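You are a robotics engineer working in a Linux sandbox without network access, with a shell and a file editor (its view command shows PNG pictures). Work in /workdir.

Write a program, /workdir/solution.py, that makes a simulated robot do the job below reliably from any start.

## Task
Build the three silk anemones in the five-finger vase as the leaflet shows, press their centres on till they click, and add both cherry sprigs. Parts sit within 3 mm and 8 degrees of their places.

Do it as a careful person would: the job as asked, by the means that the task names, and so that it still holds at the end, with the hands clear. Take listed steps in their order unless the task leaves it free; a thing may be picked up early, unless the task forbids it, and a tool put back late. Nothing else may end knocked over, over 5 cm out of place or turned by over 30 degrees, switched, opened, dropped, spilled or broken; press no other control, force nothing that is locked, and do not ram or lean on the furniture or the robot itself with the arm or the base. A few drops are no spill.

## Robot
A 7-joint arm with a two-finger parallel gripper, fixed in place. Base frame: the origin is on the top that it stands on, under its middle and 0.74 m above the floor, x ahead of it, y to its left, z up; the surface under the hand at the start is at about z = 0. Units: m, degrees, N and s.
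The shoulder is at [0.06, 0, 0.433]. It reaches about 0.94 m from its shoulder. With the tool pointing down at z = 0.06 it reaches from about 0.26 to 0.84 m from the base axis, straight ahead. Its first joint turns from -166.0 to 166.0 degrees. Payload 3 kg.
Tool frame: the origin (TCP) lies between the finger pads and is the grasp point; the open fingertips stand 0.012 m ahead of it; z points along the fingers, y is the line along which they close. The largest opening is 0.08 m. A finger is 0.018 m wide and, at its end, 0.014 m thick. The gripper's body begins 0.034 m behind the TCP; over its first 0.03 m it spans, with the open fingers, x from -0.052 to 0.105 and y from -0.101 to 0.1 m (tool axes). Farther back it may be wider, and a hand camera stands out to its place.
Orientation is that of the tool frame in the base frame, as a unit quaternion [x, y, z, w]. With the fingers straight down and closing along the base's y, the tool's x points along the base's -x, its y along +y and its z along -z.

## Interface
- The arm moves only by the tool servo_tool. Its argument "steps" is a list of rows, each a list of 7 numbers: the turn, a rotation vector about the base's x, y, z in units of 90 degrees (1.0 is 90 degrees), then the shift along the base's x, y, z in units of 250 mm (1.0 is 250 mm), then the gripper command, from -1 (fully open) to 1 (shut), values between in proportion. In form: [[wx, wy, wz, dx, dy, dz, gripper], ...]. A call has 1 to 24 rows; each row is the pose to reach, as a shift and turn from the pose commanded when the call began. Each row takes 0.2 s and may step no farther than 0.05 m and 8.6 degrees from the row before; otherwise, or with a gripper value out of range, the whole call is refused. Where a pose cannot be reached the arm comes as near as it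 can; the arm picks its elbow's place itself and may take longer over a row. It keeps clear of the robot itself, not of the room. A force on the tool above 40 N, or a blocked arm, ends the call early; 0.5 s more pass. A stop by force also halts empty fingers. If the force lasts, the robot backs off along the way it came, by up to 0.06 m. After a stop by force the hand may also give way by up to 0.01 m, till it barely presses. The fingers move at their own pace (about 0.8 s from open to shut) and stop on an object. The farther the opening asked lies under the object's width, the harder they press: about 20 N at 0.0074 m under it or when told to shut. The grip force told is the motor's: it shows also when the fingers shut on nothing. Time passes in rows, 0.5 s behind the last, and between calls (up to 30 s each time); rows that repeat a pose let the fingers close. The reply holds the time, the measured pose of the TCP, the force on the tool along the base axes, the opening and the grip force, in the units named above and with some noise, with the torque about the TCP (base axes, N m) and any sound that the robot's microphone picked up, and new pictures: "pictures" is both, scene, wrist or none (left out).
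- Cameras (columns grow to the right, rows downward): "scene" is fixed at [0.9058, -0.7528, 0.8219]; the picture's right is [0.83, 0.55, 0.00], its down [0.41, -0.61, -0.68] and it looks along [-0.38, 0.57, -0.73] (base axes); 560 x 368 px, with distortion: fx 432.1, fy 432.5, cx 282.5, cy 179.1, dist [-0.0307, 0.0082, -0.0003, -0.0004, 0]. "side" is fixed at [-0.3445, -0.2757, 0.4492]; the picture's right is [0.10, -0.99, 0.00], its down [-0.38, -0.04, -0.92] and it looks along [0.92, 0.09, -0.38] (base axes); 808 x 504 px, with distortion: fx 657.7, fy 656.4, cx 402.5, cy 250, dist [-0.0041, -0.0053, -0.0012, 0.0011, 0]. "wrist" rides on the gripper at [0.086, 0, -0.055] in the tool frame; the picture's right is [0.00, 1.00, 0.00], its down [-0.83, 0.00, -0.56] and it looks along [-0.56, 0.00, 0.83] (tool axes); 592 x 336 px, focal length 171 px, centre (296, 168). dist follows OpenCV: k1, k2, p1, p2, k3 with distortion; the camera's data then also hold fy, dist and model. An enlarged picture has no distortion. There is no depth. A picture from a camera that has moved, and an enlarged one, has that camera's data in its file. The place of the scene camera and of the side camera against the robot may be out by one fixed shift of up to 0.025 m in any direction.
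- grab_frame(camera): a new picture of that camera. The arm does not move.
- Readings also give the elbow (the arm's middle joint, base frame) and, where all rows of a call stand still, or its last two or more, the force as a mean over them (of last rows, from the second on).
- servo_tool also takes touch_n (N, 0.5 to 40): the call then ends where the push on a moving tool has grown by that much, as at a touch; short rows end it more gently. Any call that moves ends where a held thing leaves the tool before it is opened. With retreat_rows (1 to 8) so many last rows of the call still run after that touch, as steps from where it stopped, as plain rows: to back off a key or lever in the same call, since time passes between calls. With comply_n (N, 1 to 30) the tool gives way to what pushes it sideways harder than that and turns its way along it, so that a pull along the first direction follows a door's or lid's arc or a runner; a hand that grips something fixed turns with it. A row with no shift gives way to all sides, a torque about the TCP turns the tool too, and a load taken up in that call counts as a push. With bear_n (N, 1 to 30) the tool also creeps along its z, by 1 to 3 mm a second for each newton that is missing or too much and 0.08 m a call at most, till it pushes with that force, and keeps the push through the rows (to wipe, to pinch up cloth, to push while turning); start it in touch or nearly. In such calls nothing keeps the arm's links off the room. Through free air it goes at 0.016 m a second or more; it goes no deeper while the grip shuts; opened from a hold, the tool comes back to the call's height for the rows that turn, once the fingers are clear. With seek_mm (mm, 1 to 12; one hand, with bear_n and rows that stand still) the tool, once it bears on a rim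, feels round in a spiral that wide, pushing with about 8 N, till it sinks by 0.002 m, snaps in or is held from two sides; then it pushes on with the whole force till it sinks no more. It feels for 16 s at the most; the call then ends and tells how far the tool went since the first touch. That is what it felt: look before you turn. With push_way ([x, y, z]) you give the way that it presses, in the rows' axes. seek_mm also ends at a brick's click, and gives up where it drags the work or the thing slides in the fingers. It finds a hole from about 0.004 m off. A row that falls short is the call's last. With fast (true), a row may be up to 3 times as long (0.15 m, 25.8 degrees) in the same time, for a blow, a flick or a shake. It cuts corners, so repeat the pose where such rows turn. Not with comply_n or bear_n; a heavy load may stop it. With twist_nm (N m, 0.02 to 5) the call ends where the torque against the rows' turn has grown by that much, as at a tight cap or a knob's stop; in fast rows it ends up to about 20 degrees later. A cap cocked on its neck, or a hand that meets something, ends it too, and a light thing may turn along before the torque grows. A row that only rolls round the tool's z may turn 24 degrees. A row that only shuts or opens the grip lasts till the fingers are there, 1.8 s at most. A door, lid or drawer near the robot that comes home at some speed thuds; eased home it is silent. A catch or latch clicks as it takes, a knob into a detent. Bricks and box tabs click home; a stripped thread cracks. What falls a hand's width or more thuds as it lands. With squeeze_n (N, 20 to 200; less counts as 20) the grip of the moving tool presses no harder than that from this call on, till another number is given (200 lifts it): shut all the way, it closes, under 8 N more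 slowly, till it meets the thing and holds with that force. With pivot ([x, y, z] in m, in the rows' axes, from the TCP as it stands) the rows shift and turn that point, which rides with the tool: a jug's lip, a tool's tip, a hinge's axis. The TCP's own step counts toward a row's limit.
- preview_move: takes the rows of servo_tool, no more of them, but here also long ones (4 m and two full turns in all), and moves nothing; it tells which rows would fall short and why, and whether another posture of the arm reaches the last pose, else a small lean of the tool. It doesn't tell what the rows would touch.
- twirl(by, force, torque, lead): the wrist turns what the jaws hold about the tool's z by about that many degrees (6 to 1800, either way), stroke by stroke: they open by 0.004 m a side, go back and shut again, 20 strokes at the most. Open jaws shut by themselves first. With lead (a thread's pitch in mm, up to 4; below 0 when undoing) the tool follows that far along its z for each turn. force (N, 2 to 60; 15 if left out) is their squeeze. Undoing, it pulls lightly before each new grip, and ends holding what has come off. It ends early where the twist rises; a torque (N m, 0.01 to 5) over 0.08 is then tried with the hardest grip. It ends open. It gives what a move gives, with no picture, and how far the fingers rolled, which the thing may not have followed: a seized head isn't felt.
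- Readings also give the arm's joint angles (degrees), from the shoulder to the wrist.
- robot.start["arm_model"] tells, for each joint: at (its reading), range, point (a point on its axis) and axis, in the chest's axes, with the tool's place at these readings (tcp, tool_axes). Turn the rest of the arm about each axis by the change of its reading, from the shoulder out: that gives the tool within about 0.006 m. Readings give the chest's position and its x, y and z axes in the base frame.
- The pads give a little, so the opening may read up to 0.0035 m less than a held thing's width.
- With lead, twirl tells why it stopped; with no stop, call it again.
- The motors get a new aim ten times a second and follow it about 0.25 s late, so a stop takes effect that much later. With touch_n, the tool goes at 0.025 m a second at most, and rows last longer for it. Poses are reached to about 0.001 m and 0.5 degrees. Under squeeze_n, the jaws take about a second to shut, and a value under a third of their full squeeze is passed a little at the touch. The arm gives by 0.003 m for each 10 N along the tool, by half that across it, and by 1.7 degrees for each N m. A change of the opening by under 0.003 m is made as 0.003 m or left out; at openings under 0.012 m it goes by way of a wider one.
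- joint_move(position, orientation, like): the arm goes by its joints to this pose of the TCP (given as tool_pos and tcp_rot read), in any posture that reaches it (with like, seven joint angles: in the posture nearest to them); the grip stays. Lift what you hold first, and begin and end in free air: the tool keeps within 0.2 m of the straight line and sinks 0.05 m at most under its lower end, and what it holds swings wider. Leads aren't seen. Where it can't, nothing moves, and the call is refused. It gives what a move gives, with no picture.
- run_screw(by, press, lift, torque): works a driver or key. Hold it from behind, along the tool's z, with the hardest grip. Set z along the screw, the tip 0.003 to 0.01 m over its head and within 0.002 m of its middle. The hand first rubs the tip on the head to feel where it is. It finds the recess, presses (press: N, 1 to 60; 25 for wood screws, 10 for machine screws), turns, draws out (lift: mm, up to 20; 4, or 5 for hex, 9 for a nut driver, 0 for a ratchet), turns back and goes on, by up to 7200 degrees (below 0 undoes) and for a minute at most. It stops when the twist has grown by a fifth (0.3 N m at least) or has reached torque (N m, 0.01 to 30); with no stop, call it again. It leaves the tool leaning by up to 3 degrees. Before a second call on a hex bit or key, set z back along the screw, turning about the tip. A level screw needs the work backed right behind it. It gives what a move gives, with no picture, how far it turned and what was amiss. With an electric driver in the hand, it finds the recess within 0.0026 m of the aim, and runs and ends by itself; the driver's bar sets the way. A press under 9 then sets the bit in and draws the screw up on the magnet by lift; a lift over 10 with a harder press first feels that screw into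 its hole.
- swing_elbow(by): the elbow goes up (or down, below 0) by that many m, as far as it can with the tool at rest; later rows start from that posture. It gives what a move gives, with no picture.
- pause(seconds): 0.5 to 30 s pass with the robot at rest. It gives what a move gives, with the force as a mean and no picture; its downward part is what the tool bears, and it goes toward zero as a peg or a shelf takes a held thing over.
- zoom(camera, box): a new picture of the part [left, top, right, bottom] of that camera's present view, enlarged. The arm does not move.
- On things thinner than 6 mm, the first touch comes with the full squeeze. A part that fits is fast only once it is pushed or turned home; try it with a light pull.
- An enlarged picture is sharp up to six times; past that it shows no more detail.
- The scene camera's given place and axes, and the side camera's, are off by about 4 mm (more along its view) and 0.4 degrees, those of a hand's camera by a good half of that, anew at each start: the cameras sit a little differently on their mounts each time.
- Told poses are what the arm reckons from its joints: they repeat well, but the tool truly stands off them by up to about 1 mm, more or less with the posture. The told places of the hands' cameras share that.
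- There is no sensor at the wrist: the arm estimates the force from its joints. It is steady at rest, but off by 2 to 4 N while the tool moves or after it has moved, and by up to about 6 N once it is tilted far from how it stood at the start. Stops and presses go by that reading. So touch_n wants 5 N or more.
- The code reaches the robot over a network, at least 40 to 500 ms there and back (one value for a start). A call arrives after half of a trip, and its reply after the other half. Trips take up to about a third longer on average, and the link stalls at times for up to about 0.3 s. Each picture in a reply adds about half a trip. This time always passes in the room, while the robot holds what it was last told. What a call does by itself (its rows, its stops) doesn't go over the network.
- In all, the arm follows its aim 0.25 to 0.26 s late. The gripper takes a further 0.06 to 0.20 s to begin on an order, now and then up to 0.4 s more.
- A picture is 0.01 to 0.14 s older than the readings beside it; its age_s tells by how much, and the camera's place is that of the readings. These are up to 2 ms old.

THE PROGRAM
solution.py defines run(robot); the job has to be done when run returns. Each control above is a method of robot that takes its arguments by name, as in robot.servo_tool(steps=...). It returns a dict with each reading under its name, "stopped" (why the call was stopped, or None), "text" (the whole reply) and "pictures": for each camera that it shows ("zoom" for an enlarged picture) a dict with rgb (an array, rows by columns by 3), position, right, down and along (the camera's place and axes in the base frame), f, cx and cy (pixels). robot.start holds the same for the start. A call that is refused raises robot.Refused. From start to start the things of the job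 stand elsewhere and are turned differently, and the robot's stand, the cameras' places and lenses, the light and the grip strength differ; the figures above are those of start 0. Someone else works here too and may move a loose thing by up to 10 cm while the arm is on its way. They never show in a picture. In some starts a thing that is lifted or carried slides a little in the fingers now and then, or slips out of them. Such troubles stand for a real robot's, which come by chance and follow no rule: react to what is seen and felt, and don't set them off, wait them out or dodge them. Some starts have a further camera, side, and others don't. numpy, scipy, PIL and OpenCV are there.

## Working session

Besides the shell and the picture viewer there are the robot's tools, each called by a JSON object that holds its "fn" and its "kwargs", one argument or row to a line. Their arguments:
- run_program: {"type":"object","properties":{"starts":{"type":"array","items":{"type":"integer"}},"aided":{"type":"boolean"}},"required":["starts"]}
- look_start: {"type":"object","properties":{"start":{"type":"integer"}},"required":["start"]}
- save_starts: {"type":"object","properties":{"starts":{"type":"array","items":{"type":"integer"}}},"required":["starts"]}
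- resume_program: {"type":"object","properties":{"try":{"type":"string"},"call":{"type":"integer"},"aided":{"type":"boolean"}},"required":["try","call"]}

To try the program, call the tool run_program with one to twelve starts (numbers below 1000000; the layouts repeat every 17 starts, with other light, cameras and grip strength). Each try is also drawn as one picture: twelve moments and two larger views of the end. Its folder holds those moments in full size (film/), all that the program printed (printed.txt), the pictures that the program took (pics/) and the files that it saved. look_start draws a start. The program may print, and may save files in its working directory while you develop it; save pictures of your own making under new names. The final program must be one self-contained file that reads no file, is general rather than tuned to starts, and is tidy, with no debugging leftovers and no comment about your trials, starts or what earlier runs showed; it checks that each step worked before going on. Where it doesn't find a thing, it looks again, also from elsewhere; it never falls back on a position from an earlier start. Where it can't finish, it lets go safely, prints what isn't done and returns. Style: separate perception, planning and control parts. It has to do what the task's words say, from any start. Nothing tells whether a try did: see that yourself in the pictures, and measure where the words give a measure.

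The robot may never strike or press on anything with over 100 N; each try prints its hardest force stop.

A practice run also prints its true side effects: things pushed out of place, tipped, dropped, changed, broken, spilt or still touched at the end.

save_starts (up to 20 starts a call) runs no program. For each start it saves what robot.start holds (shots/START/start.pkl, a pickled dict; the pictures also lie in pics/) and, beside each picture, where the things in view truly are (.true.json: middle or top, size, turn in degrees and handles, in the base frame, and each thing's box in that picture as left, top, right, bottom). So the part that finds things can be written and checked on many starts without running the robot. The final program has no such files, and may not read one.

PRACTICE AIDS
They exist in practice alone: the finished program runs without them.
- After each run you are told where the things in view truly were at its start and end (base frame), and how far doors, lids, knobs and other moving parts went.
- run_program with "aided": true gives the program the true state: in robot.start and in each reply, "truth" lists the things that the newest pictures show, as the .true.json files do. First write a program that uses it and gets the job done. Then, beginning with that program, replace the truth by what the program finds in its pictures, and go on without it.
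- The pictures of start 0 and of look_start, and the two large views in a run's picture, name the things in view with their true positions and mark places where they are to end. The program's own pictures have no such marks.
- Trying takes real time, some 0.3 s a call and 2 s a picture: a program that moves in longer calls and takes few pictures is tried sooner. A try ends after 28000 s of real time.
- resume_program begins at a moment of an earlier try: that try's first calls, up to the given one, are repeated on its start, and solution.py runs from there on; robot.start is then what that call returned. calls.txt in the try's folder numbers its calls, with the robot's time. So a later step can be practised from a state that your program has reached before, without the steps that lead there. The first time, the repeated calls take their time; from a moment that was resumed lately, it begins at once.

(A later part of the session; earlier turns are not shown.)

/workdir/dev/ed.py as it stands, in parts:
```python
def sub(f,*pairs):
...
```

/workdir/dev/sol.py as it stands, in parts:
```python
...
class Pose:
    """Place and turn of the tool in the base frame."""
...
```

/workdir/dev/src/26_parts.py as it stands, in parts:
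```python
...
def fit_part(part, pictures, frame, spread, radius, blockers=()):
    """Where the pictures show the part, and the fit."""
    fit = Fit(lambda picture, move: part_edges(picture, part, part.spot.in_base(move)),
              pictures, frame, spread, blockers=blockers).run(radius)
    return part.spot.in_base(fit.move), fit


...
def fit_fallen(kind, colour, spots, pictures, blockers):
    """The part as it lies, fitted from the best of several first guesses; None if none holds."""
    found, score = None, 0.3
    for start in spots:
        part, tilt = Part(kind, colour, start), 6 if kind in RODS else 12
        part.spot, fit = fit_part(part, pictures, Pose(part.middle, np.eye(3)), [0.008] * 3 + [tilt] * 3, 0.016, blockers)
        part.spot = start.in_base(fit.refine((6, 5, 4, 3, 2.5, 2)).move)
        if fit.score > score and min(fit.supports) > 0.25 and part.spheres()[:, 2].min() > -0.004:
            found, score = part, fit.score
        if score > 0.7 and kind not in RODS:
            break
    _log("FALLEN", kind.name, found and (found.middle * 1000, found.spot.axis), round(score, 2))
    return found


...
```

```bash
cd /workdir; cat dev/src/50_task.py
```

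```text
# ======================================================================================
# The job
# ======================================================================================

class Trouble(Exception):
    """A step didn't work out."""


class Missing(Trouble):
    """A part isn't where it was thought to be; it may lie near this place."""

    def __init__(self, part, near):
        super().__init__(f"the {part} isn't where it was")
        self.part, self.near = part, near


class VaseMoved(Trouble):
    """The vase doesn't show where it was."""


FLOWERS = {0: "red", 4: "blue", 2: "white"}    # tube and colour; the tall middle one is dressed last
STEPS = ([(2, LONG_STEM, None), (0, SHORT_STEM, None), (4, SHORT_STEM, None)]
         + [(tube, kind, colour if kind in RINGS else None)
            for kind in (CALYX, LARGE_RING, SMALL_RING, CENTRE) for tube, colour in FLOWERS.items()]
         + [(1, SPRIG, None), (3, SPRIG, None)])


class Job:
    def __init__(self, robot):
        self.arm, self.kin = Arm(robot), Kinematics(robot.start)
        self.planner = Planner(self.kin, self.arm.mount)
        self.scene = Scene(find_table([Picture(data) for data in robot.start["pictures"].values()]))
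        self.part = self.held = None     # what the fingers hold, and its spot in tool axes

    # ---- moving ----

    def space(self, without=()):
        return Space(self.kin, self.scene.spheres(without), self.scene.walls())

    def check_hold(self):
        if self.part is not None and self.arm.opening < self.part.kind.widths[0]:
            part, self.part, self.held = self.part, None, None
            raise Missing(part, self.arm.pose.p * [1, 1, 0])

    def let_go(self):
        """Open the fingers gently, and no farther than the part needs."""
        width, kind = self.arm.opening, self.part.kind
        self.part = self.held = None
        self.arm.grip(width + 0.004)
        self.arm.grip(max(width + 0.008, 2 * kind.radius + 0.006))

    def travel(self, plan, space=None):
        arm = self.arm
        load = None if self.part is None else Load(self.part.kind, self.held)
        way = find_way(space or self.space(), arm.opening, load, arm.q, plan.q)
        if way is None:
            raise Trouble("no free way for the arm")
        for q in way:
            self.hop(q)

    def hop(self, q, splits=3):
        """One straight move of the joints; in halves where the arm won't take it whole."""
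        arm, pose = self.arm, self.kin.forward(q)
        arrived = arm.joint_move(pose, q)
        if arrived is None and splits:
            self.hop((arm.q + q) / 2, splits - 1)
            return self.hop(q, splits - 1)
        if arrived is None:
            arrived = arm.line(pose)
        self.check_hold()
        if not arrived:
            raise Trouble("the arm was stopped on its way")

    # ---- looking round ----

    def overview(self):
        """Pictures of the whole table from high above."""
        table, arm, pictures = self.scene.table, self.arm, []
        if self.scene.leaflet is None:
            walls = [(table.share(0, side), -side * table.across) for side in (1, -1)]
            walls = [wall for wall in walls if Space(self.kin, robot_stand(), [wall]).gap(arm.q[None], 0.08)[0] > 0]
            lid = sheet(table.share(-1, -1) + UP * 0.2, *(2 * Table.HALF[:, None] * [table.along, table.across]), 0.08)
            lid = lid[np.linalg.norm((lid - self.kin.shoulder)[:, :2], axis=1) > 0.2]
            space = Space(self.kin, np.vstack([robot_stand(), balls(lid, 0.06)]), walls)
        else:
            space = self.space()
        outward = np.sign(table.along @ (table.middle - self.kin.shoulder))
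        for place in np.array([(0, 1), (1, 1), (1, -1), (0, -1), (-1, -1), (-1, 1)]) * outward:
            target = table.share(*(place * [0.6, 0.5]))
            plan = self.planner.overhead(space, table.share(*(place * [0.5, 0.3])), target,
                                         table.along * outward, arm.q)
            if plan:
                self.travel(plan, space)
                pictures.append(arm.look_ahead(target))
        return pictures

    def look_round(self):
        scene = self.scene
        pictures = self.overview()
        self.arm.cast = np.median([picture.own_cast() for picture in pictures], 0)
        scene.table = find_table(pictures)
        scene.leaflet, scene.vase = find_leaflet(pictures, scene.table), find_vase(pictures, scene.table)
        scene.rack = rack = find_rack(pictures, scene.table, scene.vase)
        scene.loose = [Part(LONG_STEM, "green", rack.hole(index)) for index in range(5)]
        self.calibrate()
        for picture in pictures:
            picture.correct(self.arm.camera_error)
        scene.leaflet = find_leaflet(pictures, scene.table)
        scene.rack = find_rack(pictures, scene.table, scene.vase)
        loose = find_loose(pictures, scene.table, scene.spheres())
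        scene.loose = self.look_at_rack() + loose

    def look_again(self):
        scene = self.scene
        pictures = self.overview()
        vase = find_vase(pictures, scene.table)
        if vase is not None and np.linalg.norm(vase.middle - scene.vase.middle) > 0.008:
            scene.move_vase(vase)
        scene.loose = [part for part in scene.loose if part.sunk]
        scene.loose += find_loose(pictures, scene.table, scene.spheres())

    def search(self, near):
        """Look at the table round a place from two sides, and note what lies there."""
        arm, scene, pictures, yaws = self.arm, self.scene, [], YAWS[::3]
        for _ in range(2):
            plan = self.planner.view(self.space(), near, 0.33, yaws, [10, 20, 30], [40, 30], arm.q)
            if plan:
                self.travel(plan)
                pictures.append(arm.look_ahead(near))
                yaws = yaws[heading(yaws) @ plan.ready.R[:, 0] > -0.1]
        fixed = scene.spheres([part for part in scene.loose if not part.sunk])
        for part in find_loose(pictures, scene.table, fixed):
            if all(np.linalg.norm(part.spot.foot - other.spot.foot) > 0.02 for other in scene.loose):
                scene.loose.append(part)

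    def calibrate(self):
        """Find the vase's exact place, and how the hand's camera sits, from several sides."""
        arm, vase, space, pictures = self.arm, self.scene.vase, self.space(), []
        target = vase.mouth(2).foot
        for side in range(4):
            spread = np.radians([0, -15, 15, -30, 30])
            plan = self.planner.view(space, target, 0.15, vase.yaw + np.pi / 4 + side * np.pi / 2 + spread,
                                     [35, 25, 15], [35, 25], arm.q, costs=np.abs(spread))
            if plan:
                self.travel(plan, space)
                pictures.append(arm.look(vase.spheres()[-70:, :3]))
        vase, fit = fit_vase(vase, pictures, 0.012, np.array([0.003] * 3 + [0.3] * 3))
        arm.camera_error = fit.camera_error
        self.scene.vase = vase

    def look_at_rack(self):
        rack, arm, space = self.scene.rack, self.arm, self.space()
        spread = np.radians([0, -20, 20, -40, 40])
        yaws = np.concatenate([rack.yaw + side * np.pi / 2 + spread for side in (1, -1)])
        plan = self.planner.view(space, rack.place([0, 0, 0.08]), 0.27, yaws, [40, 30], [30, 20, 40], arm.q,
                                 costs=np.tile(np.abs(spread), 2))
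        self.travel(plan, space)
        picture = arm.look(rack.place([(s, 0, z) for s in (-0.11, 0.11) for z in (0.0, 0.17)]))
        return find_racked([picture], rack)

    # ---- picking up ----

    def look_at(self, kind, spot, margin, low=0.0):
        return self.arm.look(np.vstack([circle(spot.at(height), spot.axis, kind.radius + margin, 8)
                                        for height in (low - margin / 2, kind.height + margin / 2)]))

    def measure(self, part, radius):
        """Look at a part that stands on the table or in the rack."""
        picture = self.look_at(part.kind, part.spot, radius, part.sunk)
        lean = 1.5 if part.sunk else 0.0
        spot, fit = fit_part(part, [picture], Pose(part.spot.at(part.sunk), np.eye(3)),
                             [radius / 2, radius / 2, 0.0002, lean, lean, 0], radius, self.scene.spheres([part]))
        if fit.support >= SURE and fit.visible > 0.1:
            part.spot = spot
        elif not (blossoms_show(picture, part.spot) if part.kind is SPRIG else radius < 0.005 and fit.support > 0.25):
            raise Missing(part, part.spot.foot * [1, 1, 0])

    def pick(self, part, held, plan):
        arm, kind = self.arm, part.kind
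        arm.grip(open_width(kind))
        self.travel(plan)
        self.measure(part, 0.012)
        back = plan.ready.p - plan.work.p
        grasp = pose_holding(held, part.spot, plan.work.R)
        arm.line(grasp.shifted(back * 0.6), rest=0)
        try:
            if not arm.line(grasp, touch_n=8):
                raise Missing(part, part.spot.foot * [1, 1, 0])
            self.measure(part, 0.004)
            arm.settle(pose_holding(held, part.spot, plan.work.R))
            arm.grip(0.0)
            if not kind.widths[0] < arm.opening < kind.widths[1]:
                arm.grip(open_width(kind))
                raise Missing(part, part.spot.foot * [1, 1, 0])
            self.part, self.held = part, part.spot.in_tool(arm.pose)
            self.scene.loose.remove(part)
        finally:
            arm.line(arm.aim.shifted(back), step=0.01)
        self.check_hold()

    # ---- putting in place ----

    def entry(self, tube):
        stack = self.scene.stacks[tube]
        if not stack:
            return self.scene.vase.mouth(tube)
        return Spot(stack[0].spot.at(stack[0].kind.height), stack[0].spot.axis)

    def depths(self, tube, kind):
        """How far under the entry the part's foot may be let go, and sits home."""
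        entry = self.entry(tube)
        home = (entry.foot - self.scene.seat(tube, kind).foot) @ entry.axis
        return 0.012 if kind in RODS else 0.0038 if kind is CENTRE else 0.006, home

    def plan_placing(self, tube, kind, held, avoid=None, squeeze=0.0):
        return self.planner.placing(self.space(self.scene.stacks[tube][:1]), kind, held, self.entry(tube),
                                    self.depths(tube, kind), self.arm.q, avoid, squeeze)

    def measure_held(self):
        """Look at the held part; how far it has moved in the fingers."""
        part, pose, before = self.part, self.arm.pose, self.held
        part.spot, part.sunk = self.held.in_base(pose), 0.0
        part.spot, fit = fit_held(part, self.look_at(part.kind, part.spot, 0.008))
        if fit.support < (0.3 if part.kind in RODS else SURE):
            raise Trouble(f"the {part} doesn't sit well in the fingers")
        self.held = part.spot.in_tool(pose)
        return np.linalg.norm(self.held.foot - before.foot) + 0.03 * np.linalg.norm(self.held.axis - before.axis)

    def measure_entry(self, tube):
        scene, stack, entry = self.scene, self.scene.stacks[tube], self.entry(tube)
        blockers = scene.spheres(stack + [scene.vase])
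        if self.part is not None:
            blockers = np.vstack([blockers, self.part.spheres()])
        if stack:
            picture = self.arm.look(np.vstack([circle(entry.at(z), entry.axis, 0.018, 8) for z in (0.004, -0.035)]))
            spot, fit = fit_pin(stack, [picture], 0.005, blockers)
        else:
            picture = self.arm.look(circle(entry.foot, entry.axis, 0.025, 8))
            spot, fit = fit_mouth(entry, [picture], 0.005, blockers)
        if fit.support < 0.3:
            raise VaseMoved("the vase isn't where it was")
        if not stack:
            return spot
        scene.move_stack(tube, fit.move)
        return self.entry(tube)

    def bring(self, tube, avoid):
        """Carry the held part over its place; the depth that it may go to from there."""
        for _ in range(4):
            plan = self.plan_placing(tube, self.part.kind, self.held, avoid, 0.003)
            if plan is None:
                raise Trouble(f"no way to put the {self.part} in place")
            entry = self.entry(tube)
            depth = (entry.foot - plan.work.to_base(self.held.foot)) @ entry.axis
            self.travel(plan)
            if self.measure_held() < 0.004:
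                return depth
        raise Trouble(f"the {self.part} keeps sliding in the fingers")

    def insert(self, tube, depth):
        """Lower the held part into the tube or onto the pin; whether it went far enough."""
        arm, part, entry = self.arm, self.part, self.measure_entry(tube)
        least, level = self.depths(tube, part.kind)[0], pose_holding(self.held, entry, arm.pose.R)
        above = level.shifted(entry.axis * ((arm.pose.p - level.p) @ entry.axis))
        if np.linalg.norm(above.p - arm.pose.p) > 0.005:
            arm.line(above, rest=0)
        arm.settle(level.shifted(entry.axis * 0.003))
        self.check_hold()
        level = arm.aim.shifted(-entry.axis * 0.003)
        for _ in range(2):
            arm.line(level.shifted(-entry.axis * depth), step=0.004, touch_n=8)
            reached = (entry.foot - arm.pose.to_base(self.held.foot)) @ entry.axis
            if not least < reached < depth - 0.003:
                break
        self.check_hold()
        _log("DEPTH", part, tube, round(reached * 1000, 1), round(depth * 1000, 1))
        part.spot = self.held.in_base(arm.pose)
        spot, fit = fit_held(part, self.look_at(part.kind, part.spot, 0.008))
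        _log("INHAND", (spot.foot - part.spot.foot) * 1000, angle_between(spot.axis, part.spot.axis).round(1), round(fit.support, 2))
        if reached > least - 0.0015:
            return True
        arm.line(above)
        self.check_hold()
        return False

    def place(self, tube):
        arm, part, scene, avoid = self.arm, self.part, self.scene, None
        for _ in range(4):
            if self.insert(tube, self.bring(tube, avoid)):
                break
            avoid = arm.pose.R
        else:
            raise Trouble(f"the {part} doesn't go on")
        axis, stack = self.entry(tube).axis, scene.stacks[tube]
        self.let_go()
        part.spot, part.sunk = scene.seat(tube, part.kind), 0.0 if stack else Vase.DEPTH + 0.001
        stack.append(part)
        arm.line(arm.aim.shifted(axis * 0.045), step=0.015)
        picture = self.look_at(part.kind, part.spot, 0.01, part.sunk)
        if part.kind in RODS:
            spot, fit = fit_part(part, [picture], Pose(part.spot.at(part.sunk), frame_about(axis)),
                                 [0.0005, 0.0005, 0.005, 1, 1, 0], 0.008, scene.spheres(stack + [scene.vase]))
        else:
            spot, fit = fit_on_pin(part, stack[0], [picture])
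        _log("SEAT", part, round((spot.foot - part.spot.foot) @ axis * 1000, 2), angle_between(spot.axis, axis).round(1), round(fit.support, 2))
        if part.kind is CENTRE:
            self.press(tube)

    def press(self, tube):
        arm, stack = self.arm, self.scene.stacks[tube]
        centre, axis = stack[-1], stack[-1].spot.axis
        arm.grip(0.0)
        plan = self.planner.pressing(self.space([stack[0], centre]), Spot(centre.spot.at(CENTRE.height), axis), arm.q)
        if plan is None:
            raise Trouble("no way to press the centre")
        self.travel(plan)
        top = plan.work
        arm.line(top.shifted(axis * 0.008))
        arm.heard = ""
        for force in (12, 16, 20, 25):
            arm.line(top.shifted(-axis * 0.012), step=0.003, touch_n=force)
            _log("PRESS", force, ((arm.pose.p - top.p) @ axis * 1000).round(2))
            if "snap" in arm.heard or "click" in arm.heard:
                break
        arm.line(plan.ready)
        spot, fit = fit_on_pin(centre, stack[0], [self.look_at(CENTRE, centre.spot, 0.01)])
        _log("SEAT pressed", round((spot.foot - centre.spot.foot) @ axis * 1000, 2))

    def choose(self, tube, kind, parts):
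        """The part, its spot in the hand and the plan that serve best for both taking and placing."""
        best, placings = (np.inf, None, None, None), {}
        for part, grasp in sorted(((part, grasp) for part in parts for grasp in grasps_of(part)),
                                  key=lambda option: abs(pitch_of(option[1].held))):
            pitch = round(pitch_of(grasp.held))
            cost = abs(pitch) * 0.05
            if cost >= best[0] or not kind.pitches[0] <= pitch <= kind.pitches[1]:
                continue
            if pitch not in placings:
                placings[pitch] = self.plan_placing(tube, kind, grasp.held)
            cost += placings[pitch].cost if placings[pitch] else np.inf
            plan = cost < best[0] and self.planner.grasp(self.space([part]), part, grasp, self.arm.q)
            if plan and cost + plan.cost < best[0]:
                best = (cost + plan.cost, part, grasp.held, plan)
        return best[1:]

    def set_down(self):
        """Leave the held part on a free place of the table, and see how it lies there."""
        arm, kind = self.arm, self.part.kind
        plan = self.planner.setting_down(self.space(), self.scene.table, kind, self.held, arm.q)
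        if plan is None:
            raise Trouble(f"no free place for the {self.part}")
        self.travel(plan)
        arm.line(plan.work, touch_n=6)
        near = self.held.in_base(arm.pose).at(kind.height / 2) * [1, 1, 0]
        self.let_go()
        arm.line(plan.ready)
        self.search(near)

    def shift(self, parts):
        """Move one of the parts to where, or turn it so that, it can be taken better."""
        for part, grasp in ((part, grasp) for part in parts for grasp in grasps_of(part)):
            plan = self.planner.grasp(self.space([part]), part, grasp, self.arm.q)
            if plan:
                self.pick(part, grasp.held, plan)
                return self.set_down()
        raise Trouble(f"the {parts[0]} is out of the hand's reach")

    def clear_tight_places(self):
        """Move away the parts that the growing flowers would shut in."""
        for part in [part for part in self.scene.loose if not part.sunk]:
            later = replace(self.scene, loose=[], stacks=[[] for _ in self.scene.stacks])
            for tube, kind, colour in STEPS[:max(i for i, step in enumerate(STEPS) if step[1] is part.kind)]:
                later.stacks[tube].append(Part(kind, colour, later.seat(tube, kind)))
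            space = Space(self.kin, later.spheres(), later.walls())
            if not any(self.planner.grasp(space, part, grasp, self.arm.q) for grasp in grasps_of(part)):
                try:
                    self.shift([part])
                except Trouble:
                    pass

    def take(self, tube, kind, colour):
        """Get a part into the hand so that it can be put in place, or at least nearer to that."""
        def parts():
            return [part for part in self.scene.loose if part.kind is kind and colour in (None, part.colour)]
        if not parts():
            self.look_again()
        if not parts():
            raise Trouble(f"no {kind.name} is to be seen")
        part, held, plan = self.choose(tube, kind, parts())
        self.pick(part, held, plan) if plan else self.shift(parts())

    def do_step(self, tube, kind, colour):
        for _ in range(4):
            try:
                if self.part is None:
                    self.take(tube, kind, colour)
                if self.part is not None:
                    return self.place(tube)
            except Missing as missing:
                if missing.part in self.scene.loose:
                    self.scene.loose.remove(missing.part)
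                self.search(missing.near)
            except VaseMoved:
                self.look_again()
            except Trouble:
                if self.part is not None:
                    raise
        _log("GAVE UP", tube, kind.name)
        return False

    def run(self):
        self.look_round()
        self.clear_tight_places()
        failed = set()
        for step in STEPS:
            if step[0] not in failed and self.do_step(*step) is False:
                failed.add(step[0])
        self.arm.line(self.arm.aim.shifted(UP * 0.03))
        _log("END", failed)


def run(robot):
    Job(robot).run()
```

```bash
cd /workdir; cat dev/dbg.py dev/data.py dev/t.py dev/exp.py dev/shim.py dev/f.py; ls dev; grep -n "^def \|^class \|    def " dev/src/30_kinematics.py
```

```text
# ---------------- development hooks ----------------
import pickle as _pk, time as _t, traceback as _tb, re as _re, sys as _sys
np.set_printoptions(precision=2, suppress=True, linewidth=200)
_N = {'pic': 0, 'call': -1, 'job': None}
_LOG = open('log.txt', 'w')
def _log(*a): print(f"[{_N['call']}]", *a, file=_LOG, flush=True)
_zoom0 = Arm._zoom
def _zoom1(self, *a):
    p = _zoom0(self, *a); _N['pic'] += 1; _N['call'] += 1; p.n = _N['pic']
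    d = dict(p.data); d['rgb'] = cv2.imencode('.png', np.asarray(d['rgb']))[1]
    _pk.dump((d, p.tool.p, p.tool.R, p.opening, p.error, p.cast), open(f"p{p.n:03d}.pkl", 'wb'))
    return p
Arm._zoom = _zoom1
_read0 = Arm._read
def _read1(self, r):
    _read0(self, r); _N['call'] += 1; _N['truth'] = r.get('truth') or _N.get('truth')
    t = r['text']
    t = _re.sub('the force on the tool changed by as much.*', 'TOUCH', t)
    rest = [l for l in t.split('\n') if not _re.match(r'(stops so far|joints allow|mean force|clock|tool_pos|tcp_rot|contact_force|moment|grip_width|gripper_force|joint angles|elbow|chest)', l) and l.strip()]
    if rest and _N['call'] > 0: _log('   ~', ' | '.join(rest)[:260], 'F', self.force)
Arm._read = _read1
_run0 = Fit.run
def _run1(self, radius):
    _run0(self, radius)
    who = _sys._getframe(1).f_code.co_name + '<' + _sys._getframe(2).f_code.co_name
    x = self.x * self.spread
    _log('  fit', who, [getattr(p, 'n', 0) for p in self.pictures], 'sup %.2f vis %.2f' % (self.support, self.visible), x[:3] * 1e3, np.degrees(x[3:6]), *((x[6:9] * 1e3, np.degrees(x[9:])) if self.spread[6:].any() else ()))
    for p in self.pictures:
        im = p.rgb.copy()
        for e in self._edges(p):
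            for u, v in p.project(e.points): cv2.circle(im, (int(u), int(v)), 0, (255, 0, 255) if e.rough else (255, 255, 0), -1)
        cv2.putText(im, f"{getattr(p, 'n', 0)} {who} {self.support:.2f}", (4, 328), 0, 0.5, (255, 255, 0), 1)
        cv2.imwrite(f"f{getattr(p, 'n', 0):03d}.png", im[:, :, ::-1])
    return self
Fit.run = _run1
def _wrap(name, before=None, after=None):
    f = getattr(Job, name, None)
    if f is None: return
    def g(self, *a, **k):
        if before: _log(name, before(self, *a, **k))
        try: r = f(self, *a, **k)
        except Trouble as e:
            if not getattr(e, 'seen', 0): _log('!!', name, type(e).__name__, e); e.seen = 1
            raise
        if after: _log(name, '->', after(self, r))
        return r
    setattr(Job, name, g)
def _state(self, *a):
    _pk.dump(_dump(self), open(f"state{_N['call']:04d}.pkl", 'wb'))
    return f"{a[0]} {a[1].name} {a[2]} cpu {_t.process_time():.0f}"
def _dump(j):
    s = j.scene
    P = lambda p: (p.kind.name, p.colour, p.spot.foot, p.spot.axis, p.sunk)
    return dict(table=vars(s.table), **{k: getattr(s, k) and (getattr(s, k).middle, getattr(s, k).yaw) for k in ('vase', 'rack', 'leaflet')},
                loose=[P(p) for p in s.loose], stacks=[[P(p) for p in st] for st in s.stacks], err=j.arm.camera_error, q=j.arm.q)
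_wrap('do_step', _state)
_wrap('look_round', None, lambda j, r: '; '.join(f"{p} {p.spot.foot[:2]*1e3}" for p in j.scene.loose) + f" vase {j.scene.vase}")
_wrap('pick', lambda j, p, held, plan, *a: f"{p} {p.spot.foot*1e3} pitch {pitch_of(held):.0f} cost {plan.cost:.2f} q {np.degrees(plan.q).round()}", lambda j, r: j.held and f"w {j.arm.opening*1e3:.1f} held {j.held.foot*1e3} {j.held.axis}")
_wrap('measure_held', None, lambda j, r: f"w {j.arm.opening*1e3:.1f} held {j.held.foot*1e3} {j.held.axis} q {np.degrees(j.arm.q).round()}")
_wrap('set_down', lambda j: j.part)
for _n in ('place', 'press', 'travel', 'take', 'check_hold', 'bring', 'insert'): _wrap(_n)
_loose = lambda j, r: '; '.join(f"{p} {(p.spot.foot[:2]*1e3).round()}" + ('' if p.spot.axis[2] > 0.9 else f" ax {p.spot.axis.round(1)}") for p in j.scene.loose)
_wrap('search', lambda j, near, *a: near, _loose); _wrap('look_again', None, _loose)
_runjob = run
class _Proxy:
    def __init__(s, r): s.r = r
    def __getattr__(s, n):
        f = getattr(s.r, n)
        if n in ('start', 'Refused'): return f
        def g(**k):
            try: out = f(**k)
            except s.r.Refused as e:
                _log('REFUSED', n, str(e)[:60], np.round(k.get('like', 0))); raise
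            if n in ('grab_frame', 'preview_move'): _N['call'] += 1
            if n == 'joint_move':
                d = np.array(out['joint angles']) - k['like']
                if np.abs(d[[1, 3, 5]]).max() > 8 or np.abs(d).max() > 30: _log('   posture off', np.round(k['like']), np.round(d))
            return out
        return g
def run(robot):
    try: _runjob(_Proxy(robot))
    except Exception: _log(_tb.format_exc()[-1500:]); print('EXC', _tb.format_exc()[-60:])
import pickle,glob,sys,numpy as np,cv2,importlib
sys.path.insert(0,'/workdir/dev')
import sol as S
from truth import truth
def start(i): return pickle.load(open(f'/workdir/shots/{i}/start.pkl','rb'))
def survey(i):
    f=glob.glob(f'/workdir/runs/00[78]_start{i}/survey.pkl')[0]
    return [S.Picture(d,None,S.Pose(p,R),o) for d,p,R,o in pickle.load(open(f,'rb'))]
def table(i): return S.find_table([S.Picture(p) for k,p in start(i)['pictures'].items() if k!='side'])
def mont(ims,cols,scale=1,name='/workdir/dev/m.png'):
    ims=[cv2.resize(i,None,fx=scale,fy=scale,interpolation=cv2.INTER_AREA if scale<1 else cv2.INTER_CUBIC) if scale!=1 else i for i in ims]
    H=max(i.shape[0] for i in ims); W=max(i.shape[1] for i in ims)
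    rows=(len(ims)+cols-1)//cols
    out=np.zeros((H*rows,W*cols,3),np.uint8)
    for k,i in enumerate(ims): out[k//cols*H:k//cols*H+i.shape[0],k%cols*W:k%cols*W+i.shape[1]]=i
    cv2.imwrite(name,out[:,:,::-1])
def dots(p,pts,im=None,col=(255,255,0),r=0):
    im=p.rgb.copy() if im is None else im
    for u,v in p.project(np.reshape(pts,(-1,3))):
        if abs(u)<1e4 and abs(v)<1e4: cv2.circle(im,(int(u),int(v)),r,col,1)
    return im
def old(f,err=None,opening=0.08):
    d=pickle.load(open('/workdir/runs/'+f+'.pkl','rb'))
    return S.Picture(d,err,S.Pose(np.array(d['tool_pos']),np.array(d['tool_R'])) if 'tool_R' in d else None,opening)
def show(p,edges,k=1,im=None,col=(255,255,0)):
    im=cv2.resize(p.rgb,None,fx=k,fy=k,interpolation=cv2.INTER_CUBIC) if im is None else im
    for e in edges:
        for u,v in p.project(e.points)*k:
            if abs(u)<1e4 and abs(v)<1e4: cv2.circle(im,(int(u),int(v)),0 if k<2 else 1,(255,0,255) if e.rough else col,-1)
    return im
KINDS={k.name:k for k in (S.LONG_STEM,S.SHORT_STEM,S.SPRIG,S.CALYX,S.LARGE_RING,S.SMALL_RING,S.CENTRE)}
def rundir(run): return '/workdir/runs/'+run if isinstance(run,str) else glob.glob(f'/workdir/runs/{run:03d}_*')[0]
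def pic(run,n):
    d,p,R,o,e,*c=pickle.load(open(rundir(run)+f'/p{n:03d}.pkl','rb'))
    d=dict(d); d['rgb']=cv2.imdecode(d['rgb'],1); return S.Picture(d,e,S.Pose(p,R),o,*c)
def job(run,call=None):
    import fake
    d=rundir(run); i=int(d.split('start')[1].split('_')[0])%17
    f=sorted(glob.glob(d+'/state*.pkl'))[-1] if call is None else d+f'/state{call:04d}.pkl'
    st=pickle.load(open(f,'rb')); j=S.Job(fake.Fake(i)); s=j.scene
    t=st['table']; s.table=S.Table(t['middle'],t['yaw'] if 'yaw' in t else np.arctan2(t['along'][1],t['along'][0]))
    for k,c in (('vase',S.Vase),('rack',S.Rack),('leaflet',S.Leaflet)): setattr(s,k,st[k] and c(*st[k]))
    P=lambda p:S.Part(KINDS[p[0]],p[1],S.Spot(p[2],p[3]),p[4])
    s.loose=[P(p) for p in st['loose']]; s.stacks=[[P(p) for p in x] for x in st['stacks']]
    j.arm.camera_error=st['err']; j.arm.q=st['q']; return j
from data import *
import re,time
np.set_printoptions(precision=2,suppress=True,linewidth=220)
S._log=lambda *a: res.append(a)
ims=[]
for r in ('022_start3','022_start9','022_start15'):
    j=job(r,9999); s=j.scene; fixed=s.spheres(s.loose); L=open(f'/workdir/runs/{r}/log.txt').read()
    for m in re.finditer(r'LIES (.*?) \[(\d+), (\d+)\] \[(.*)\]\n(?:.*\n)*?.*CLOSE .*? \[(\d+), (\d+)\] \[(.*?)\]',L):
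        if not m[4]: continue
        name=m[1]; col=name.split()[0] if 'ring' in name else {'calyx':'green','centre':'dark','sprig':'pink'}.get(name,'green')
        kind=KINDS[name.split(' ',1)[1] if 'ring' in name else name]; at=np.array(m[7].split(),float)
        far=[pic(r,int(m[k])) for k in (2,3)]; close=[pic(r,int(m[k])) for k in (5,6)]
        pl=S.likely_places(kind,col,far,s.table,fixed); d=[np.linalg.norm((p-at)[:2]) for p in pl]; res=[]; t=time.time()
        ok=d and min(d)<(0.05 if kind is S.SPRIG else 0.025)
        place=pl[np.argmin(d)] if ok else at*[1,1,0]
        part=S.fit_fallen(kind,col,S.resting_spots(kind,place,close),close,fixed)
        print(r[9:],m[5],name,f"n{len(pl)} d{min(d or [9])*1e3:.0f}",part and f"{(part.middle-at)*1e3} {part.spot.axis}",res[-1][-1],f"{time.time()-t:.0f}s")
        im=show(close[0],S.part_edges(close[0],part,part.spot)) if part else close[0].rgb.copy(); ims.append(im[:,128:464])
mont(ims,9,0.5)


def _exp(robot):
    arm = Arm(_Shim(robot)); arm.asked = 0.0
    held = Spot(np.array([-3, 0, 21.56]) / 1000, unit([0.18, -0.01, -0.98]))
    spot = held.in_base(arm.pose); _log('foot', spot.foot * 1000, spot.axis)
    def show(k=0.045):
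        arm.look(circle(spot.foot, spot.axis, k, 8)); arm.grip(arm.asked)
        _log(arm.opening, arm.force, [(o['name'][:5], o['centre']) for o in _N['truth'] if 'ring' in o['name'] and np.linalg.norm(np.array(o['centre']) - spot.foot) < 0.06])
    w = arm.opening
    arm.look(arm.pose.to_base([[0, -0.022, 0.01], [0, -0.03, -0.01]])); arm.look(arm.pose.to_base([[0, 0.022, 0.01], [0, 0.03, -0.01]]))
    arm.grip(w + 0.004)
    arm.grip(max(w + 0.008, 0.051))
    arm.look(arm.pose.to_base([[0, -0.026, 0.01], [0, -0.034, -0.01]]))
    for k in (0.055, 0.059, 0.063): arm.grip(k); show()
_runjob = _exp


class _Shim:
    """A resumed robot whose start holds a wrist picture."""
    def __init__(s, r):
        s.r, s.start = r, dict(r.start)
        s.start["pictures"] = {c: r.grab_frame(camera=c)["pictures"][c] for c in ("scene", "wrist")}
    def __getattr__(s, n): return getattr(s.r, n)
"""f.py cols scale run:n,n,n ... : montage of overlays (or plain pictures with p prefix)"""
from data import *
import os
ims=[]
for a in sys.argv[3:]:
    r,ns=a.split(':'); r='%03d_start%s'%(int(r.split('_')[0]),r.split('_')[1])
    for n in ns.split(','):
        f=f'/workdir/runs/{r}/f{int(n.strip("p")):03d}.png'
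        if n[0]=='p' or not os.path.exists(f):
            im=pic(r,int(n.strip('p'))).rgb.copy()
        else: im=cv2.imread(f)[:,:,::-1].copy()
        if not os.environ.get('W'): im=im[:,96:496].copy()
        cv2.putText(im,a.split(':')[0]+':'+n,(4,22),0,0.7,(255,255,0),2); ims.append(im)
mont(ims,int(sys.argv[1]),float(sys.argv[2]))
a.py
a.txt
b.txt
ba1.pkl
ba1.py
base.py
build.sh
data.py
dbg.py
ed.py
err2.npy
exp.py
f.py
fake.py
geo.py
held.py
kin.py
m.png
m1.png
meas.py
mont.py
ortho.py
rep.py
rods.py
scenes_a.png
scenes_b.png
shim.py
slides.py
sol.py
src
t.py
t1.py
t2.py
t_surv.py
t_survey.py
tables.pkl
truth.py
6:def spins(axis, angles):
14:def apply(rotations, vectors):
18:def swing(axis, start, end):
24:def swings_to_dot(axis, vector, other, value):
34:class Kinematics:
52:    def __init__(self, start):
66:    def links(self, q):
76:    def forward(self, q):
80:    def spheres(self, q):
85:    def inverse(self, pose, margin=np.radians(1.5), rolls=ROLLS):
116:    def strain(self, q):
125:def hand_boxes(opening):
144:def box_gaps(boxes, points):
154:class Load:
160:    def points(self):
164:    def gaps(self, points):
174:def robot_stand():
186:class Space:
193:    def __init__(self, kinematics, spheres, walls=()):
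196:    def _near(self, points, reach):
202:    def hand_gap(self, poses, opening, load=None, low_pads=False):
223:    def arm_gap(self, q, opening=0.08):
242:    def gap(self, q, opening, load=None):
245:    def sight_gap(self, eyes, target):
255:    def posture(self, poses, opening, near, need=0.003):
278:class PathPlanner:
283:    def __init__(self, space, opening, load, start, goal, margin):
288:    def _clear(self, q):
296:    def _steps(self, a, b):
299:    def _free(self, a, b):
303:    def _lifted(self, q):
318:    def _shortest(self, between):
342:    def _grow(self, tree, target, most):
351:    def _explored(self):
365:    def _straightened(self, way, random):
377:    def _hops(self, a, b):
385:    def plan(self):
397:def find_way(space, opening, load, start, goal):
```

```bash
cd /workdir/dev; cat ed.py build.sh fake.py rep.py; sed -n 120,277p src/30_kinematics.py; sed -n 383,402p src/30_kinematics.py
```

```text
def sub(f,*pairs):
    f='/workdir/dev/src/'+f if '/' not in f else f
    s=open(f).read()
    for a,b in pairs:
        if isinstance(a,tuple):
            i=s.index(a[0]); j=s.index(a[1],i) if a[1] else len(s); s=s[:i]+b+s[j:]
        else:
            assert s.count(a)==1,(f,a,s.count(a)); s=s.replace(a,b)
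    open(f,'w').write(s)
#!/bin/bash
# build.sh [extra files appended]  -> solution.py ; dev/sol.py is the same without extras
cd /workdir; cat dev/src/[0-9]*.py > dev/sol.py; cat dev/sol.py "$@" > solution.py; python3 -c "import ast;ast.parse(open('/workdir/solution.py').read())"
"""Dry run of the start: kinematic fake robot that replays survey pictures."""
from data import *
import time
class Fake:
    class Refused(Exception): pass
    def __init__(s,i): s.start=start(i); s.o=dict(s.start); s.P=survey(i); s.k=0
    def joint_move(s,position,orientation,like):
        s.o=dict(s.o); s.o.update({'tool_pos':position,'tcp_rot':orientation,'joint angles':like}); return s.o
    def zoom(s,camera,box): s.k+=1; return {'pictures':{'zoom':s.P[(s.k-1)%6].data}}
def make(i):
    """A job whose scene comes from the stored survey, with the rack's things from the truth."""
    f=Fake(i); j=S.Job(f); P=f.P; s=j.scene; s.table=S.find_table(P); s.leaflet=S.find_leaflet(P,s.table); s.vase=S.find_vase(P,s.table); s.rack=S.find_rack(P,s.table,s.vase)
    K={'long flower stem':S.LONG_STEM,'short flower stem':S.SHORT_STEM,'cherry blossom sprig':S.SPRIG}
    s.loose=[S.Part(K[o['name']],'green',S.Spot(np.array([*o['centre'][:2],0.006]),S.UP),0.018) for o in truth(i) if o['name'] in K]
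    s.loose+=S.find_loose(P,s.table,s.spheres()); return j
if __name__=='__main__':
  for i in (map(int,sys.argv[1:]) if sys.argv[1:] else range(17)):
    j=make(i); s=j.scene; out=[]; t=time.time(); j.overview()
    for tube,kind,colour in S.STEPS:
        parts=[p for p in s.loose if p.kind is kind and colour in (None,p.colour)]; why=''
        part,held,plan=j.choose(tube,kind,parts)
        pl=plan and j.plan_placing(tube,kind,held)
        if pl:
            try:
                j.arm.opening=S.open_width(kind); j.travel(plan); s.loose.remove(part); j.part,j.held=part,held; j.arm.opening=np.mean(kind.widths); j.travel(pl)
            except S.Trouble as e: why+='NOWAY'
            j.part=j.held=None; part.spot=s.seat(tube,kind); s.stacks[tube].append(part); pitch=round(S.pitch_of(held))
            if kind is S.CENTRE and not j.planner.pressing(j.space([s.stacks[tube][0],part]),S.Spot(part.spot.at(0.02),part.spot.axis),j.arm.q): why+='NOPRESS'
            if pitch or why or plan.cost+pl.cost>6: out.append(f"{kind.name[:2]}{tube}/{pitch}{why}({plan.cost:.0f},{pl.cost:.0f})")
        else:
            out.append(f"{kind.name[:2]}{tube} FAIL {[p.spot.foot.round(2) for p in parts]}")
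            if parts: part=parts[0]; s.loose.remove(part); part.spot=s.seat(tube,kind); s.stacks[tube].append(part)
    print(i,f"{time.time()-t:.0f}s",len(s.loose),' '.join(out),flush=True)
"""rep.py run... : short report of events in the runs' logs"""
import sys,glob,re
for r in sys.argv[1:]:
  for d in sorted(glob.glob(f'/workdir/runs/{int(r):03d}_*')):
    L=open(d+'/log.txt').read().split('\n'); step=''; out=[]; low=[]
    for l in L:
        m=re.match(r'\[(\d+)\] (.*)',l)
        if not m: continue
        n,t=m.groups(); t=t.strip()
        if t.startswith('do_step'): step=t[8:].split(' cpu')[0].replace(' None',''); continue
        bad=t.startswith(('!!','GAVE','END','Traceback','posture off')) or ('heard' in t and 'snap' not in t) or (t.startswith('~') and not t.startswith('~ stops so far') and 'TOUCH' not in t and 'snap' not in t)
        if t.startswith('SEAT'):
            v=[float(x) for x in re.findall(r'-?\d+\.\d+',t)]
            bad=abs(v[0])>(2.6 if 'centre' in t else 3.5 if re.search('stem|sprig',t) else 1.2) or (len(v)>1 and (v[1]>4 or v[2]<0.45))
        if t.startswith('DEPTH'):
            v=[float(x) for x in re.findall(r'-?\d+\.\d+',t)]; bad=v[1]-v[0]>2
        if t.startswith('PRESS'): bad=not t.startswith(('PRESS 12','PRESS 16'))
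        if t.startswith('INHAND'):
            v=[float(x) for x in re.findall(r'-?\d+\.\d*',t)]; bad=(max(map(abs,v[:3]))>3 or v[3]>6) and not re.search('stem|sprig',step)
        m=re.match(r'fit (\S+) (\[.*?\]) sup (\S+)',t)
        if m and float(m[3])<0.55 and 'fit_held' not in m[1]: low.append(f"{m[1].replace('fit_','').replace('measure','m')}{m[2]}{m[3]}")
        if bad: out.append(f"  [{n}] {step}: {t[:130]}")
    print(d.split('/')[-1], '' if 'Traceback' not in '\n'.join(L) else L[-3][:120]); print('\n'.join(out))
    if low: print('  low:',' '.join(low))
        stretched = np.maximum(0, 1 - (q[..., 3] - np.radians(27)) / np.radians(25)) ** 2
        lean = np.sin(q[..., 1]) * np.sin(q[..., 2])
        return 0.25 * q[..., 2] ** 2 + 6 * lean ** 2 + 0.6 * q[..., 4] ** 2 + tight.sum(-1) + stretched


def hand_boxes(opening):
    """The hand as boxes in the tool frame: low corner and high corner. The first two are the pads."""
    y = opening / 2
    fingers = [((-0.009, y, -0.009), (0.009, y + 0.015, 0.012)),
               ((-0.0105, y, -0.02), (0.0105, y + 0.023, -0.005)),
               ((-0.0105, y, -0.036), (0.0105, y + 0.027, -0.018))]
    boxes = []
    for low, high in fingers:
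        boxes += [(low, high), ((low[0], -high[1], low[2]), (high[0], -low[1], high[2]))]
    return np.array(boxes + [
        ((-0.021, -0.102, -0.125), (0.021, 0.104, -0.034)), ((-0.031, -0.05, -0.11), (0.031, 0.05, -0.06)),
        ((-0.053, -0.03, -0.082), (-0.02, 0.03, -0.044)), ((0.074, -0.014, -0.085), (0.107, 0.014, -0.046)),
        ((0.02, -0.007, -0.102), (0.08, 0.007, -0.068)), ((-0.044, -0.044, -0.17), (0.044, 0.044, -0.106)),
        ((0.0, -0.086, -0.152), (0.075, 0.0, -0.106))])


CORNERS = np.array([(i, j, k) for i in (0, 1) for j in (0, 1) for k in (0, 1)])


def box_gaps(boxes, points):
    """Distance from each point to the nearest of the boxes."""
    best = np.full(points.shape[:-1], np.inf, np.float32)
    coordinates = np.moveaxis(points, -1, 0).astype(np.float32, order="C")
    for box in boxes.astype(np.float32):
        np.minimum(best, sum((x - np.clip(x, low, high)) ** 2 for x, low, high in zip(coordinates, *box)), out=best)
    return np.sqrt(best)


@dataclass
class Load:
    """A held part, in tool axes."""
    kind: Kind
    held: Spot

    @cached_property
    def points(self):
        return np.vstack([circle(self.held.at(height), self.held.axis, radius, 12)
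                          for height, radius in self.kind.outline])

    def gaps(self, points):
        height = (points - self.held.foot) @ self.held.axis
        out = np.linalg.norm(points - self.held.at(height), axis=-1)
        return np.min([np.hypot(np.maximum(out - max(a, b), 0), height - np.clip(height, low, high))
                       for (low, a), (high, b) in zip(self.kind.outline, self.kind.outline[1:])], 0)


STAND = ((-0.24, -0.13, 0.07), (0.155, 0.22, 0.1))   # the plate that carries the arm, as a box


def robot_stand():
    """The plate that carries the arm and the round foot under it, as spheres."""
    low, high = np.array(STAND) + [[0.004], [-0.004]]
    length, width, thickness = np.diag(high - low)
    sides = [sheet(corner, edge, thickness, 0.012) for corner, edge in
             ((low, length), (low, width), (low + width, length), (low + length, width))]
    top = sheet(low + 0.011, length * 0.94, width * 0.94, 0.024)
    foot = circle(np.array([0.0, 0.0, 0.035]), UP, 0.105, 36)
    mast = segment([-0.19, 0.17, 0.1], [-0.19, 0.17, 0.9], 0.04)
    return np.vstack([balls(np.vstack(sides), 0.007), balls(top, 0.018), balls(foot, 0.03), balls(mast, 0.04)])


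class Space:
    """Obstacles (spheres, walls and the table top) and the gaps that the robot keeps from them."""

    ARM_MARGIN = 0.012       # extra room for the links, as the arm picks its elbow's place itself
    OWN_MARGIN = 0.02        # the arm stops by itself when it comes this near its own trunk
    TABLE_CREDIT = 0.004     # the table's height is known better than the places of things

    def __init__(self, kinematics, spheres, walls=()):
        self.kin, self.spheres, self.walls = kinematics, spheres, list(walls)

    def _near(self, points, reach):
        points = points.reshape(-1, 3)
        centres = self.spheres[:, :3]
        inside = np.all((centres > points.min(0) - reach) & (centres < points.max(0) + reach), 1)
        return self.spheres[inside]

    def hand_gap(self, poses, opening, load=None, low_pads=False):
        """Least gap of the hand and its load for each of many poses."""
        boxes = hand_boxes(opening)
        own = np.vstack([*boxes[:, CORNERS, np.arange(3)]] + ([load.points] if load else []))
        bounds = np.array([(own.min(0), own.max(0))])
        corners = poses.p[:, None] + own @ np.swapaxes(poses.R, 1, 2)
        gap = corners[:, 16 if low_pads else 0:, 2].min(1) + self.TABLE_CREDIT
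        for point, normal in self.walls:
            gap = np.minimum(gap, ((corners - point) @ normal).min(1))
        for at in range(0, len(gap), 32):
            some = slice(at, at + 32)
            near = self._near(corners[some], 0.06)
            if len(near):
                local = (near[:, :3] - poses.p[some, None]) @ poses.R[some]
                gaps = box_gaps(bounds, local) - near[:, 3]
                close = gaps < 0.05
                exact = np.minimum(box_gaps(boxes, local[close]), load.gaps(local[close]) if load else np.inf)
                gaps[close] = exact - np.broadcast_to(near[:, 3], close.shape)[close]
                gap[some] = np.minimum(gap[some], gaps.min(1))
        return np.minimum(gap, 0.05)

    def arm_gap(self, q, opening=0.08):
        """Least gap of the links from the room, and of the hand and forearm from the trunk."""
        kin = self.kin
        centres, radii = kin.spheres(q), kin.SPHERES[:, 4]
        trunk, moving = centres[:, kin.TRUNK], centres[:, kin.TRUNK.stop:]
        sizes = radii[kin.TRUNK.stop:] + self.ARM_MARGIN
        gap = (moving[..., 2] - sizes).min(1)
        for point, normal in self.walls:
            gap = np.minimum(gap, ((moving - point) @ normal - sizes).min(1))
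        near = self._near(moving, 0.13)
        if len(near):
            apart = (cdist(moving.reshape(-1, 3), near[:, :3]) - near[:, 3]).min(1)
            gap = np.minimum(gap, (apart.reshape(len(q), -1) - sizes).min(1))
        apart = np.linalg.norm(centres[:, kin.FOREARM, None] - trunk[:, None], axis=-1)
        gap = np.minimum(gap, (apart - radii[kin.FOREARM, None] - radii[kin.TRUNK]).min((1, 2)) - self.OWN_MARGIN)
        tool = kin.forward(q)
        own = box_gaps(hand_boxes(opening), (trunk - tool.p[:, None]) @ tool.R) - radii[kin.TRUNK]
        return np.minimum(np.minimum(gap, own.min(1) - self.ARM_MARGIN), 0.05)

    def gap(self, q, opening, load=None):
        return np.minimum(self.arm_gap(q, opening), self.hand_gap(self.kin.forward(q), opening, load))

    def sight_gap(self, eyes, target):
        """How far the line from each eye to the target passes from the obstacles."""
        near = self._near(np.vstack([eyes, target]), 0.04)
        if not len(near):
            return np.full(len(eyes), 0.05)
        way = eyes - target
        rel = near[:, :3] - target
        share = np.clip(rel @ way.T / np.sum(way * way, 1), 0, 1)
        return (np.linalg.norm(rel[:, None] - share[..., None] * way, axis=-1) - near[:, 3:]).min(0)

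    def posture(self, poses, opening, near, need=0.003):
        """The best posture at the first pose from which the arm can follow the others: (cost, q)."""
        kin = self.kin
        q = kin.inverse(poses[0])
        if not len(q):
            return None
        cost = kin.strain(q) + 0.03 * np.sum((q - near) ** 2, 1)
        best = np.argsort(cost)[:24]
        q, cost = q[best], cost[best]
        gap = self.arm_gap(q, opening)
        for pose in poses[1:]:
            later = kin.inverse(pose)
            if not len(later):
                return None
            apart = np.abs(q[:, None] - later)
            apart[..., [0, 2]] *= np.clip(np.abs(q[:, None, 1:2]) * 2, 0.3, 1)
            follow = later[apart.max(2).argmin(1)]
            gap = np.minimum(gap, self.arm_gap(follow, opening))
            cost = cost + 0.5 * kin.strain(follow) + np.where(apart.max(2).min(1) > 0.45, np.inf, 0)
        cost = np.where(gap >= need, cost + np.maximum(0, 1 - gap / 0.025) ** 2, np.inf)
        return (cost.min(), q[cost.argmin()]) if np.isfinite(cost.min()) else None


        return self._hops(a, (a + b) / 2) + self._hops((a + b) / 2, b)

    def plan(self):
        """The postures to pass through, the goal last; None if there is no way."""
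        way = self._shortest([])
        if way is None:
            lifted = [q for end in self.ends for q in self._lifted(end) if self._free(end, q)]
            aside = [end + np.eye(7)[0] * swing for end in self.ends for swing in (-0.7, -0.35, 0.35, 0.7)]
            way = (self._shortest(lifted)
                   or self._shortest(lifted + aside + [q for side in aside for q in self._lifted(side)[2::4]])
                   or self._explored())
        return way and [q for a, b in zip(way, way[1:]) for q in self._hops(a, b)]


def find_way(space, opening, load, start, goal):
    for margin in (0.022, 0.008):
        way = PathPlanner(space, opening, load, start, goal, margin).plan()
        if way:
            return way
    return None
```

```bash
cd /workdir/dev; python3 - <<'E'
from ed import sub
sub('26_parts.py',("""        part.spot, fit = fit_part(part, pictures, Pose(part.middle, np.eye(3)), [0.008] * 3 + [tilt] * 3, 0.016, blockers)
""","""        fit = fit_part(part, pictures, Pose(part.middle, np.eye(3)), [0.008] * 3 + [tilt] * 3, 0.016, blockers)[1]
"""))
E
./build.sh; python3 t.py
```

```text
3 16 white large ring n2 d3 [ 2.56  1.27 -1.94] [-0.01  0.    1.  ] 0.81 0s
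3 22 red large ring n2 d5 [ 0.15  3.53 -1.65] [-0.01  0.01  1.  ] 0.94 0s
3 28 blue large ring n2 d5 [ 4.57  0.14 -1.63] [-0.01  0.02  1.  ] 0.94 0s
3 34 red small ring n2 d3 [ 1.73 -3.23 -3.09] [-0.02  0.01  1.  ] 0.97 0s
3 40 blue small ring n2 d7 [-2.09  5.12 -3.15] [-0.02  0.02  1.  ] 0.96 0s
3 47 calyx n3 d5 [-4.6  -0.43 -7.69] [0.17 0.02 0.99] 0.6 1s
3 53 calyx n3 d5 [ 4.33 -2.03 -2.21] [-0.01  0.01  1.  ] 0.94 0s
3 59 calyx n1 d5 [ 4.54  2.36 -6.57] [-0.01  0.02  1.  ] 0.94 0s
3 65 centre n0 d9000 [-0.9  -2.7  -2.16] [ 0.97  0.23 -0.05] 0.49 1s
3 83 long stem n1 d3 [ -0.31   3.74 -24.92] [-0.99 -0.13  0.03] 0.37 0s
3 89 short stem n2 d3 [-1.43 -5.33 -5.78] [-1.    0.02  0.03] 0.8 0s
3 95 sprig n1 d377 [-3.   26.39 -2.44] [ 0.22 -0.97 -0.03] 0.45 0s
9 16 blue large ring n2 d5 [-2.82 -4.83 -1.93] [-0.01  0.01  1.  ] 0.96 0s
9 22 red large ring n2 d4 [-2.59  0.86 11.63] [-0.01 -0.01  1.  ] 0.77 0s
9 28 white large ring n2 d2 [-1.31 -1.   -1.43] [-0.  0.  1.] 0.85 0s
9 34 blue small ring n2 d1 [-0.32 -1.09 -1.92] [-0.01 -0.01  1.  ] 0.97 0s
9 40 red small ring n2 d1 [-1.05  0.53 -2.73] [-0.01  0.01  1.  ] 0.62 4s
9 46 white small ring n2 d5 [-4.79  5.13  4.93] [-0.13  0.29  0.95] 0.67 4s
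9 52 calyx n3 d7 [ 3.75  3.66 -7.43] [-0.1 -0.   1. ] 0.61 1s
9 58 calyx n2 d342 [ 4.92  1.14 -6.2 ] [ 0.01 -0.    1.  ] 0.81 0s
9 64 calyx n1 d4 [-0.67 -1.95 -5.83] [-0. -0.  1.] 0.93 0s
9 70 centre n2 d4 [-0.96 -4.11 -3.28] [-1.    0.06  0.02] 0.47 1s
9 88 long stem n1 d3 [-2.48  2.78 -5.6 ] [-0.92 -0.39  0.01] 0.83 0s
9 94 short stem n1 d3 [ 2.84  0.41 -5.18] [-0.3   0.95  0.03] 0.8 0s
9 100 sprig n1 d35 [-5.07 -3.16 -1.9 ] [ 0.65 -0.76 -0.02] 0.88 0s
15 16 red large ring n1 d3 [ 1.72 -0.58 -1.95] [-0.01  0.01  1.  ] 0.96 0s
15 22 blue large ring n2 d1 [ 2.66  1.82 -2.48] [-0.    0.07 -1.  ] 0.71 0s
15 28 white large ring n2 d5 [-0.84  4.71 -1.94] [-0.    0.01  1.  ] 0.87 0s
15 34 white small ring n1 d186 None 0.3 3s
15 40 red small ring n2 d4 [-2.68 -3.07 -2.8 ] [-0.   -0.02  1.  ] 0.98 0s
15 46 blue small ring n1 d164 None 0.3 4s
15 52 calyx n1 d8 [-3.89 -5.49 -7.55] [0.1  0.13 0.99] 0.59 1s
15 58 calyx n1 d6 [ 5.07  2.3  -6.32] [-0.01  0.02  1.  ] 0.93 0s
15 77 centre n3 d5 [-2.71 -5.1  -0.97] [0.01 0.09 1.  ] 0.47 1s
15 83 long stem n2 d5 [ 3.25 -1.82 -4.86] [ 0.64 -0.77  0.02] 0.78 0s
15 89 short stem n1 d6 [ 0.76  4.28 -5.83] [-0.95 -0.3   0.03] 0.81 0s
15 95 sprig n2 d33 [ 1.96  0.55 -2.69] [-0.97  0.23  0.01] 0.92 0s
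```

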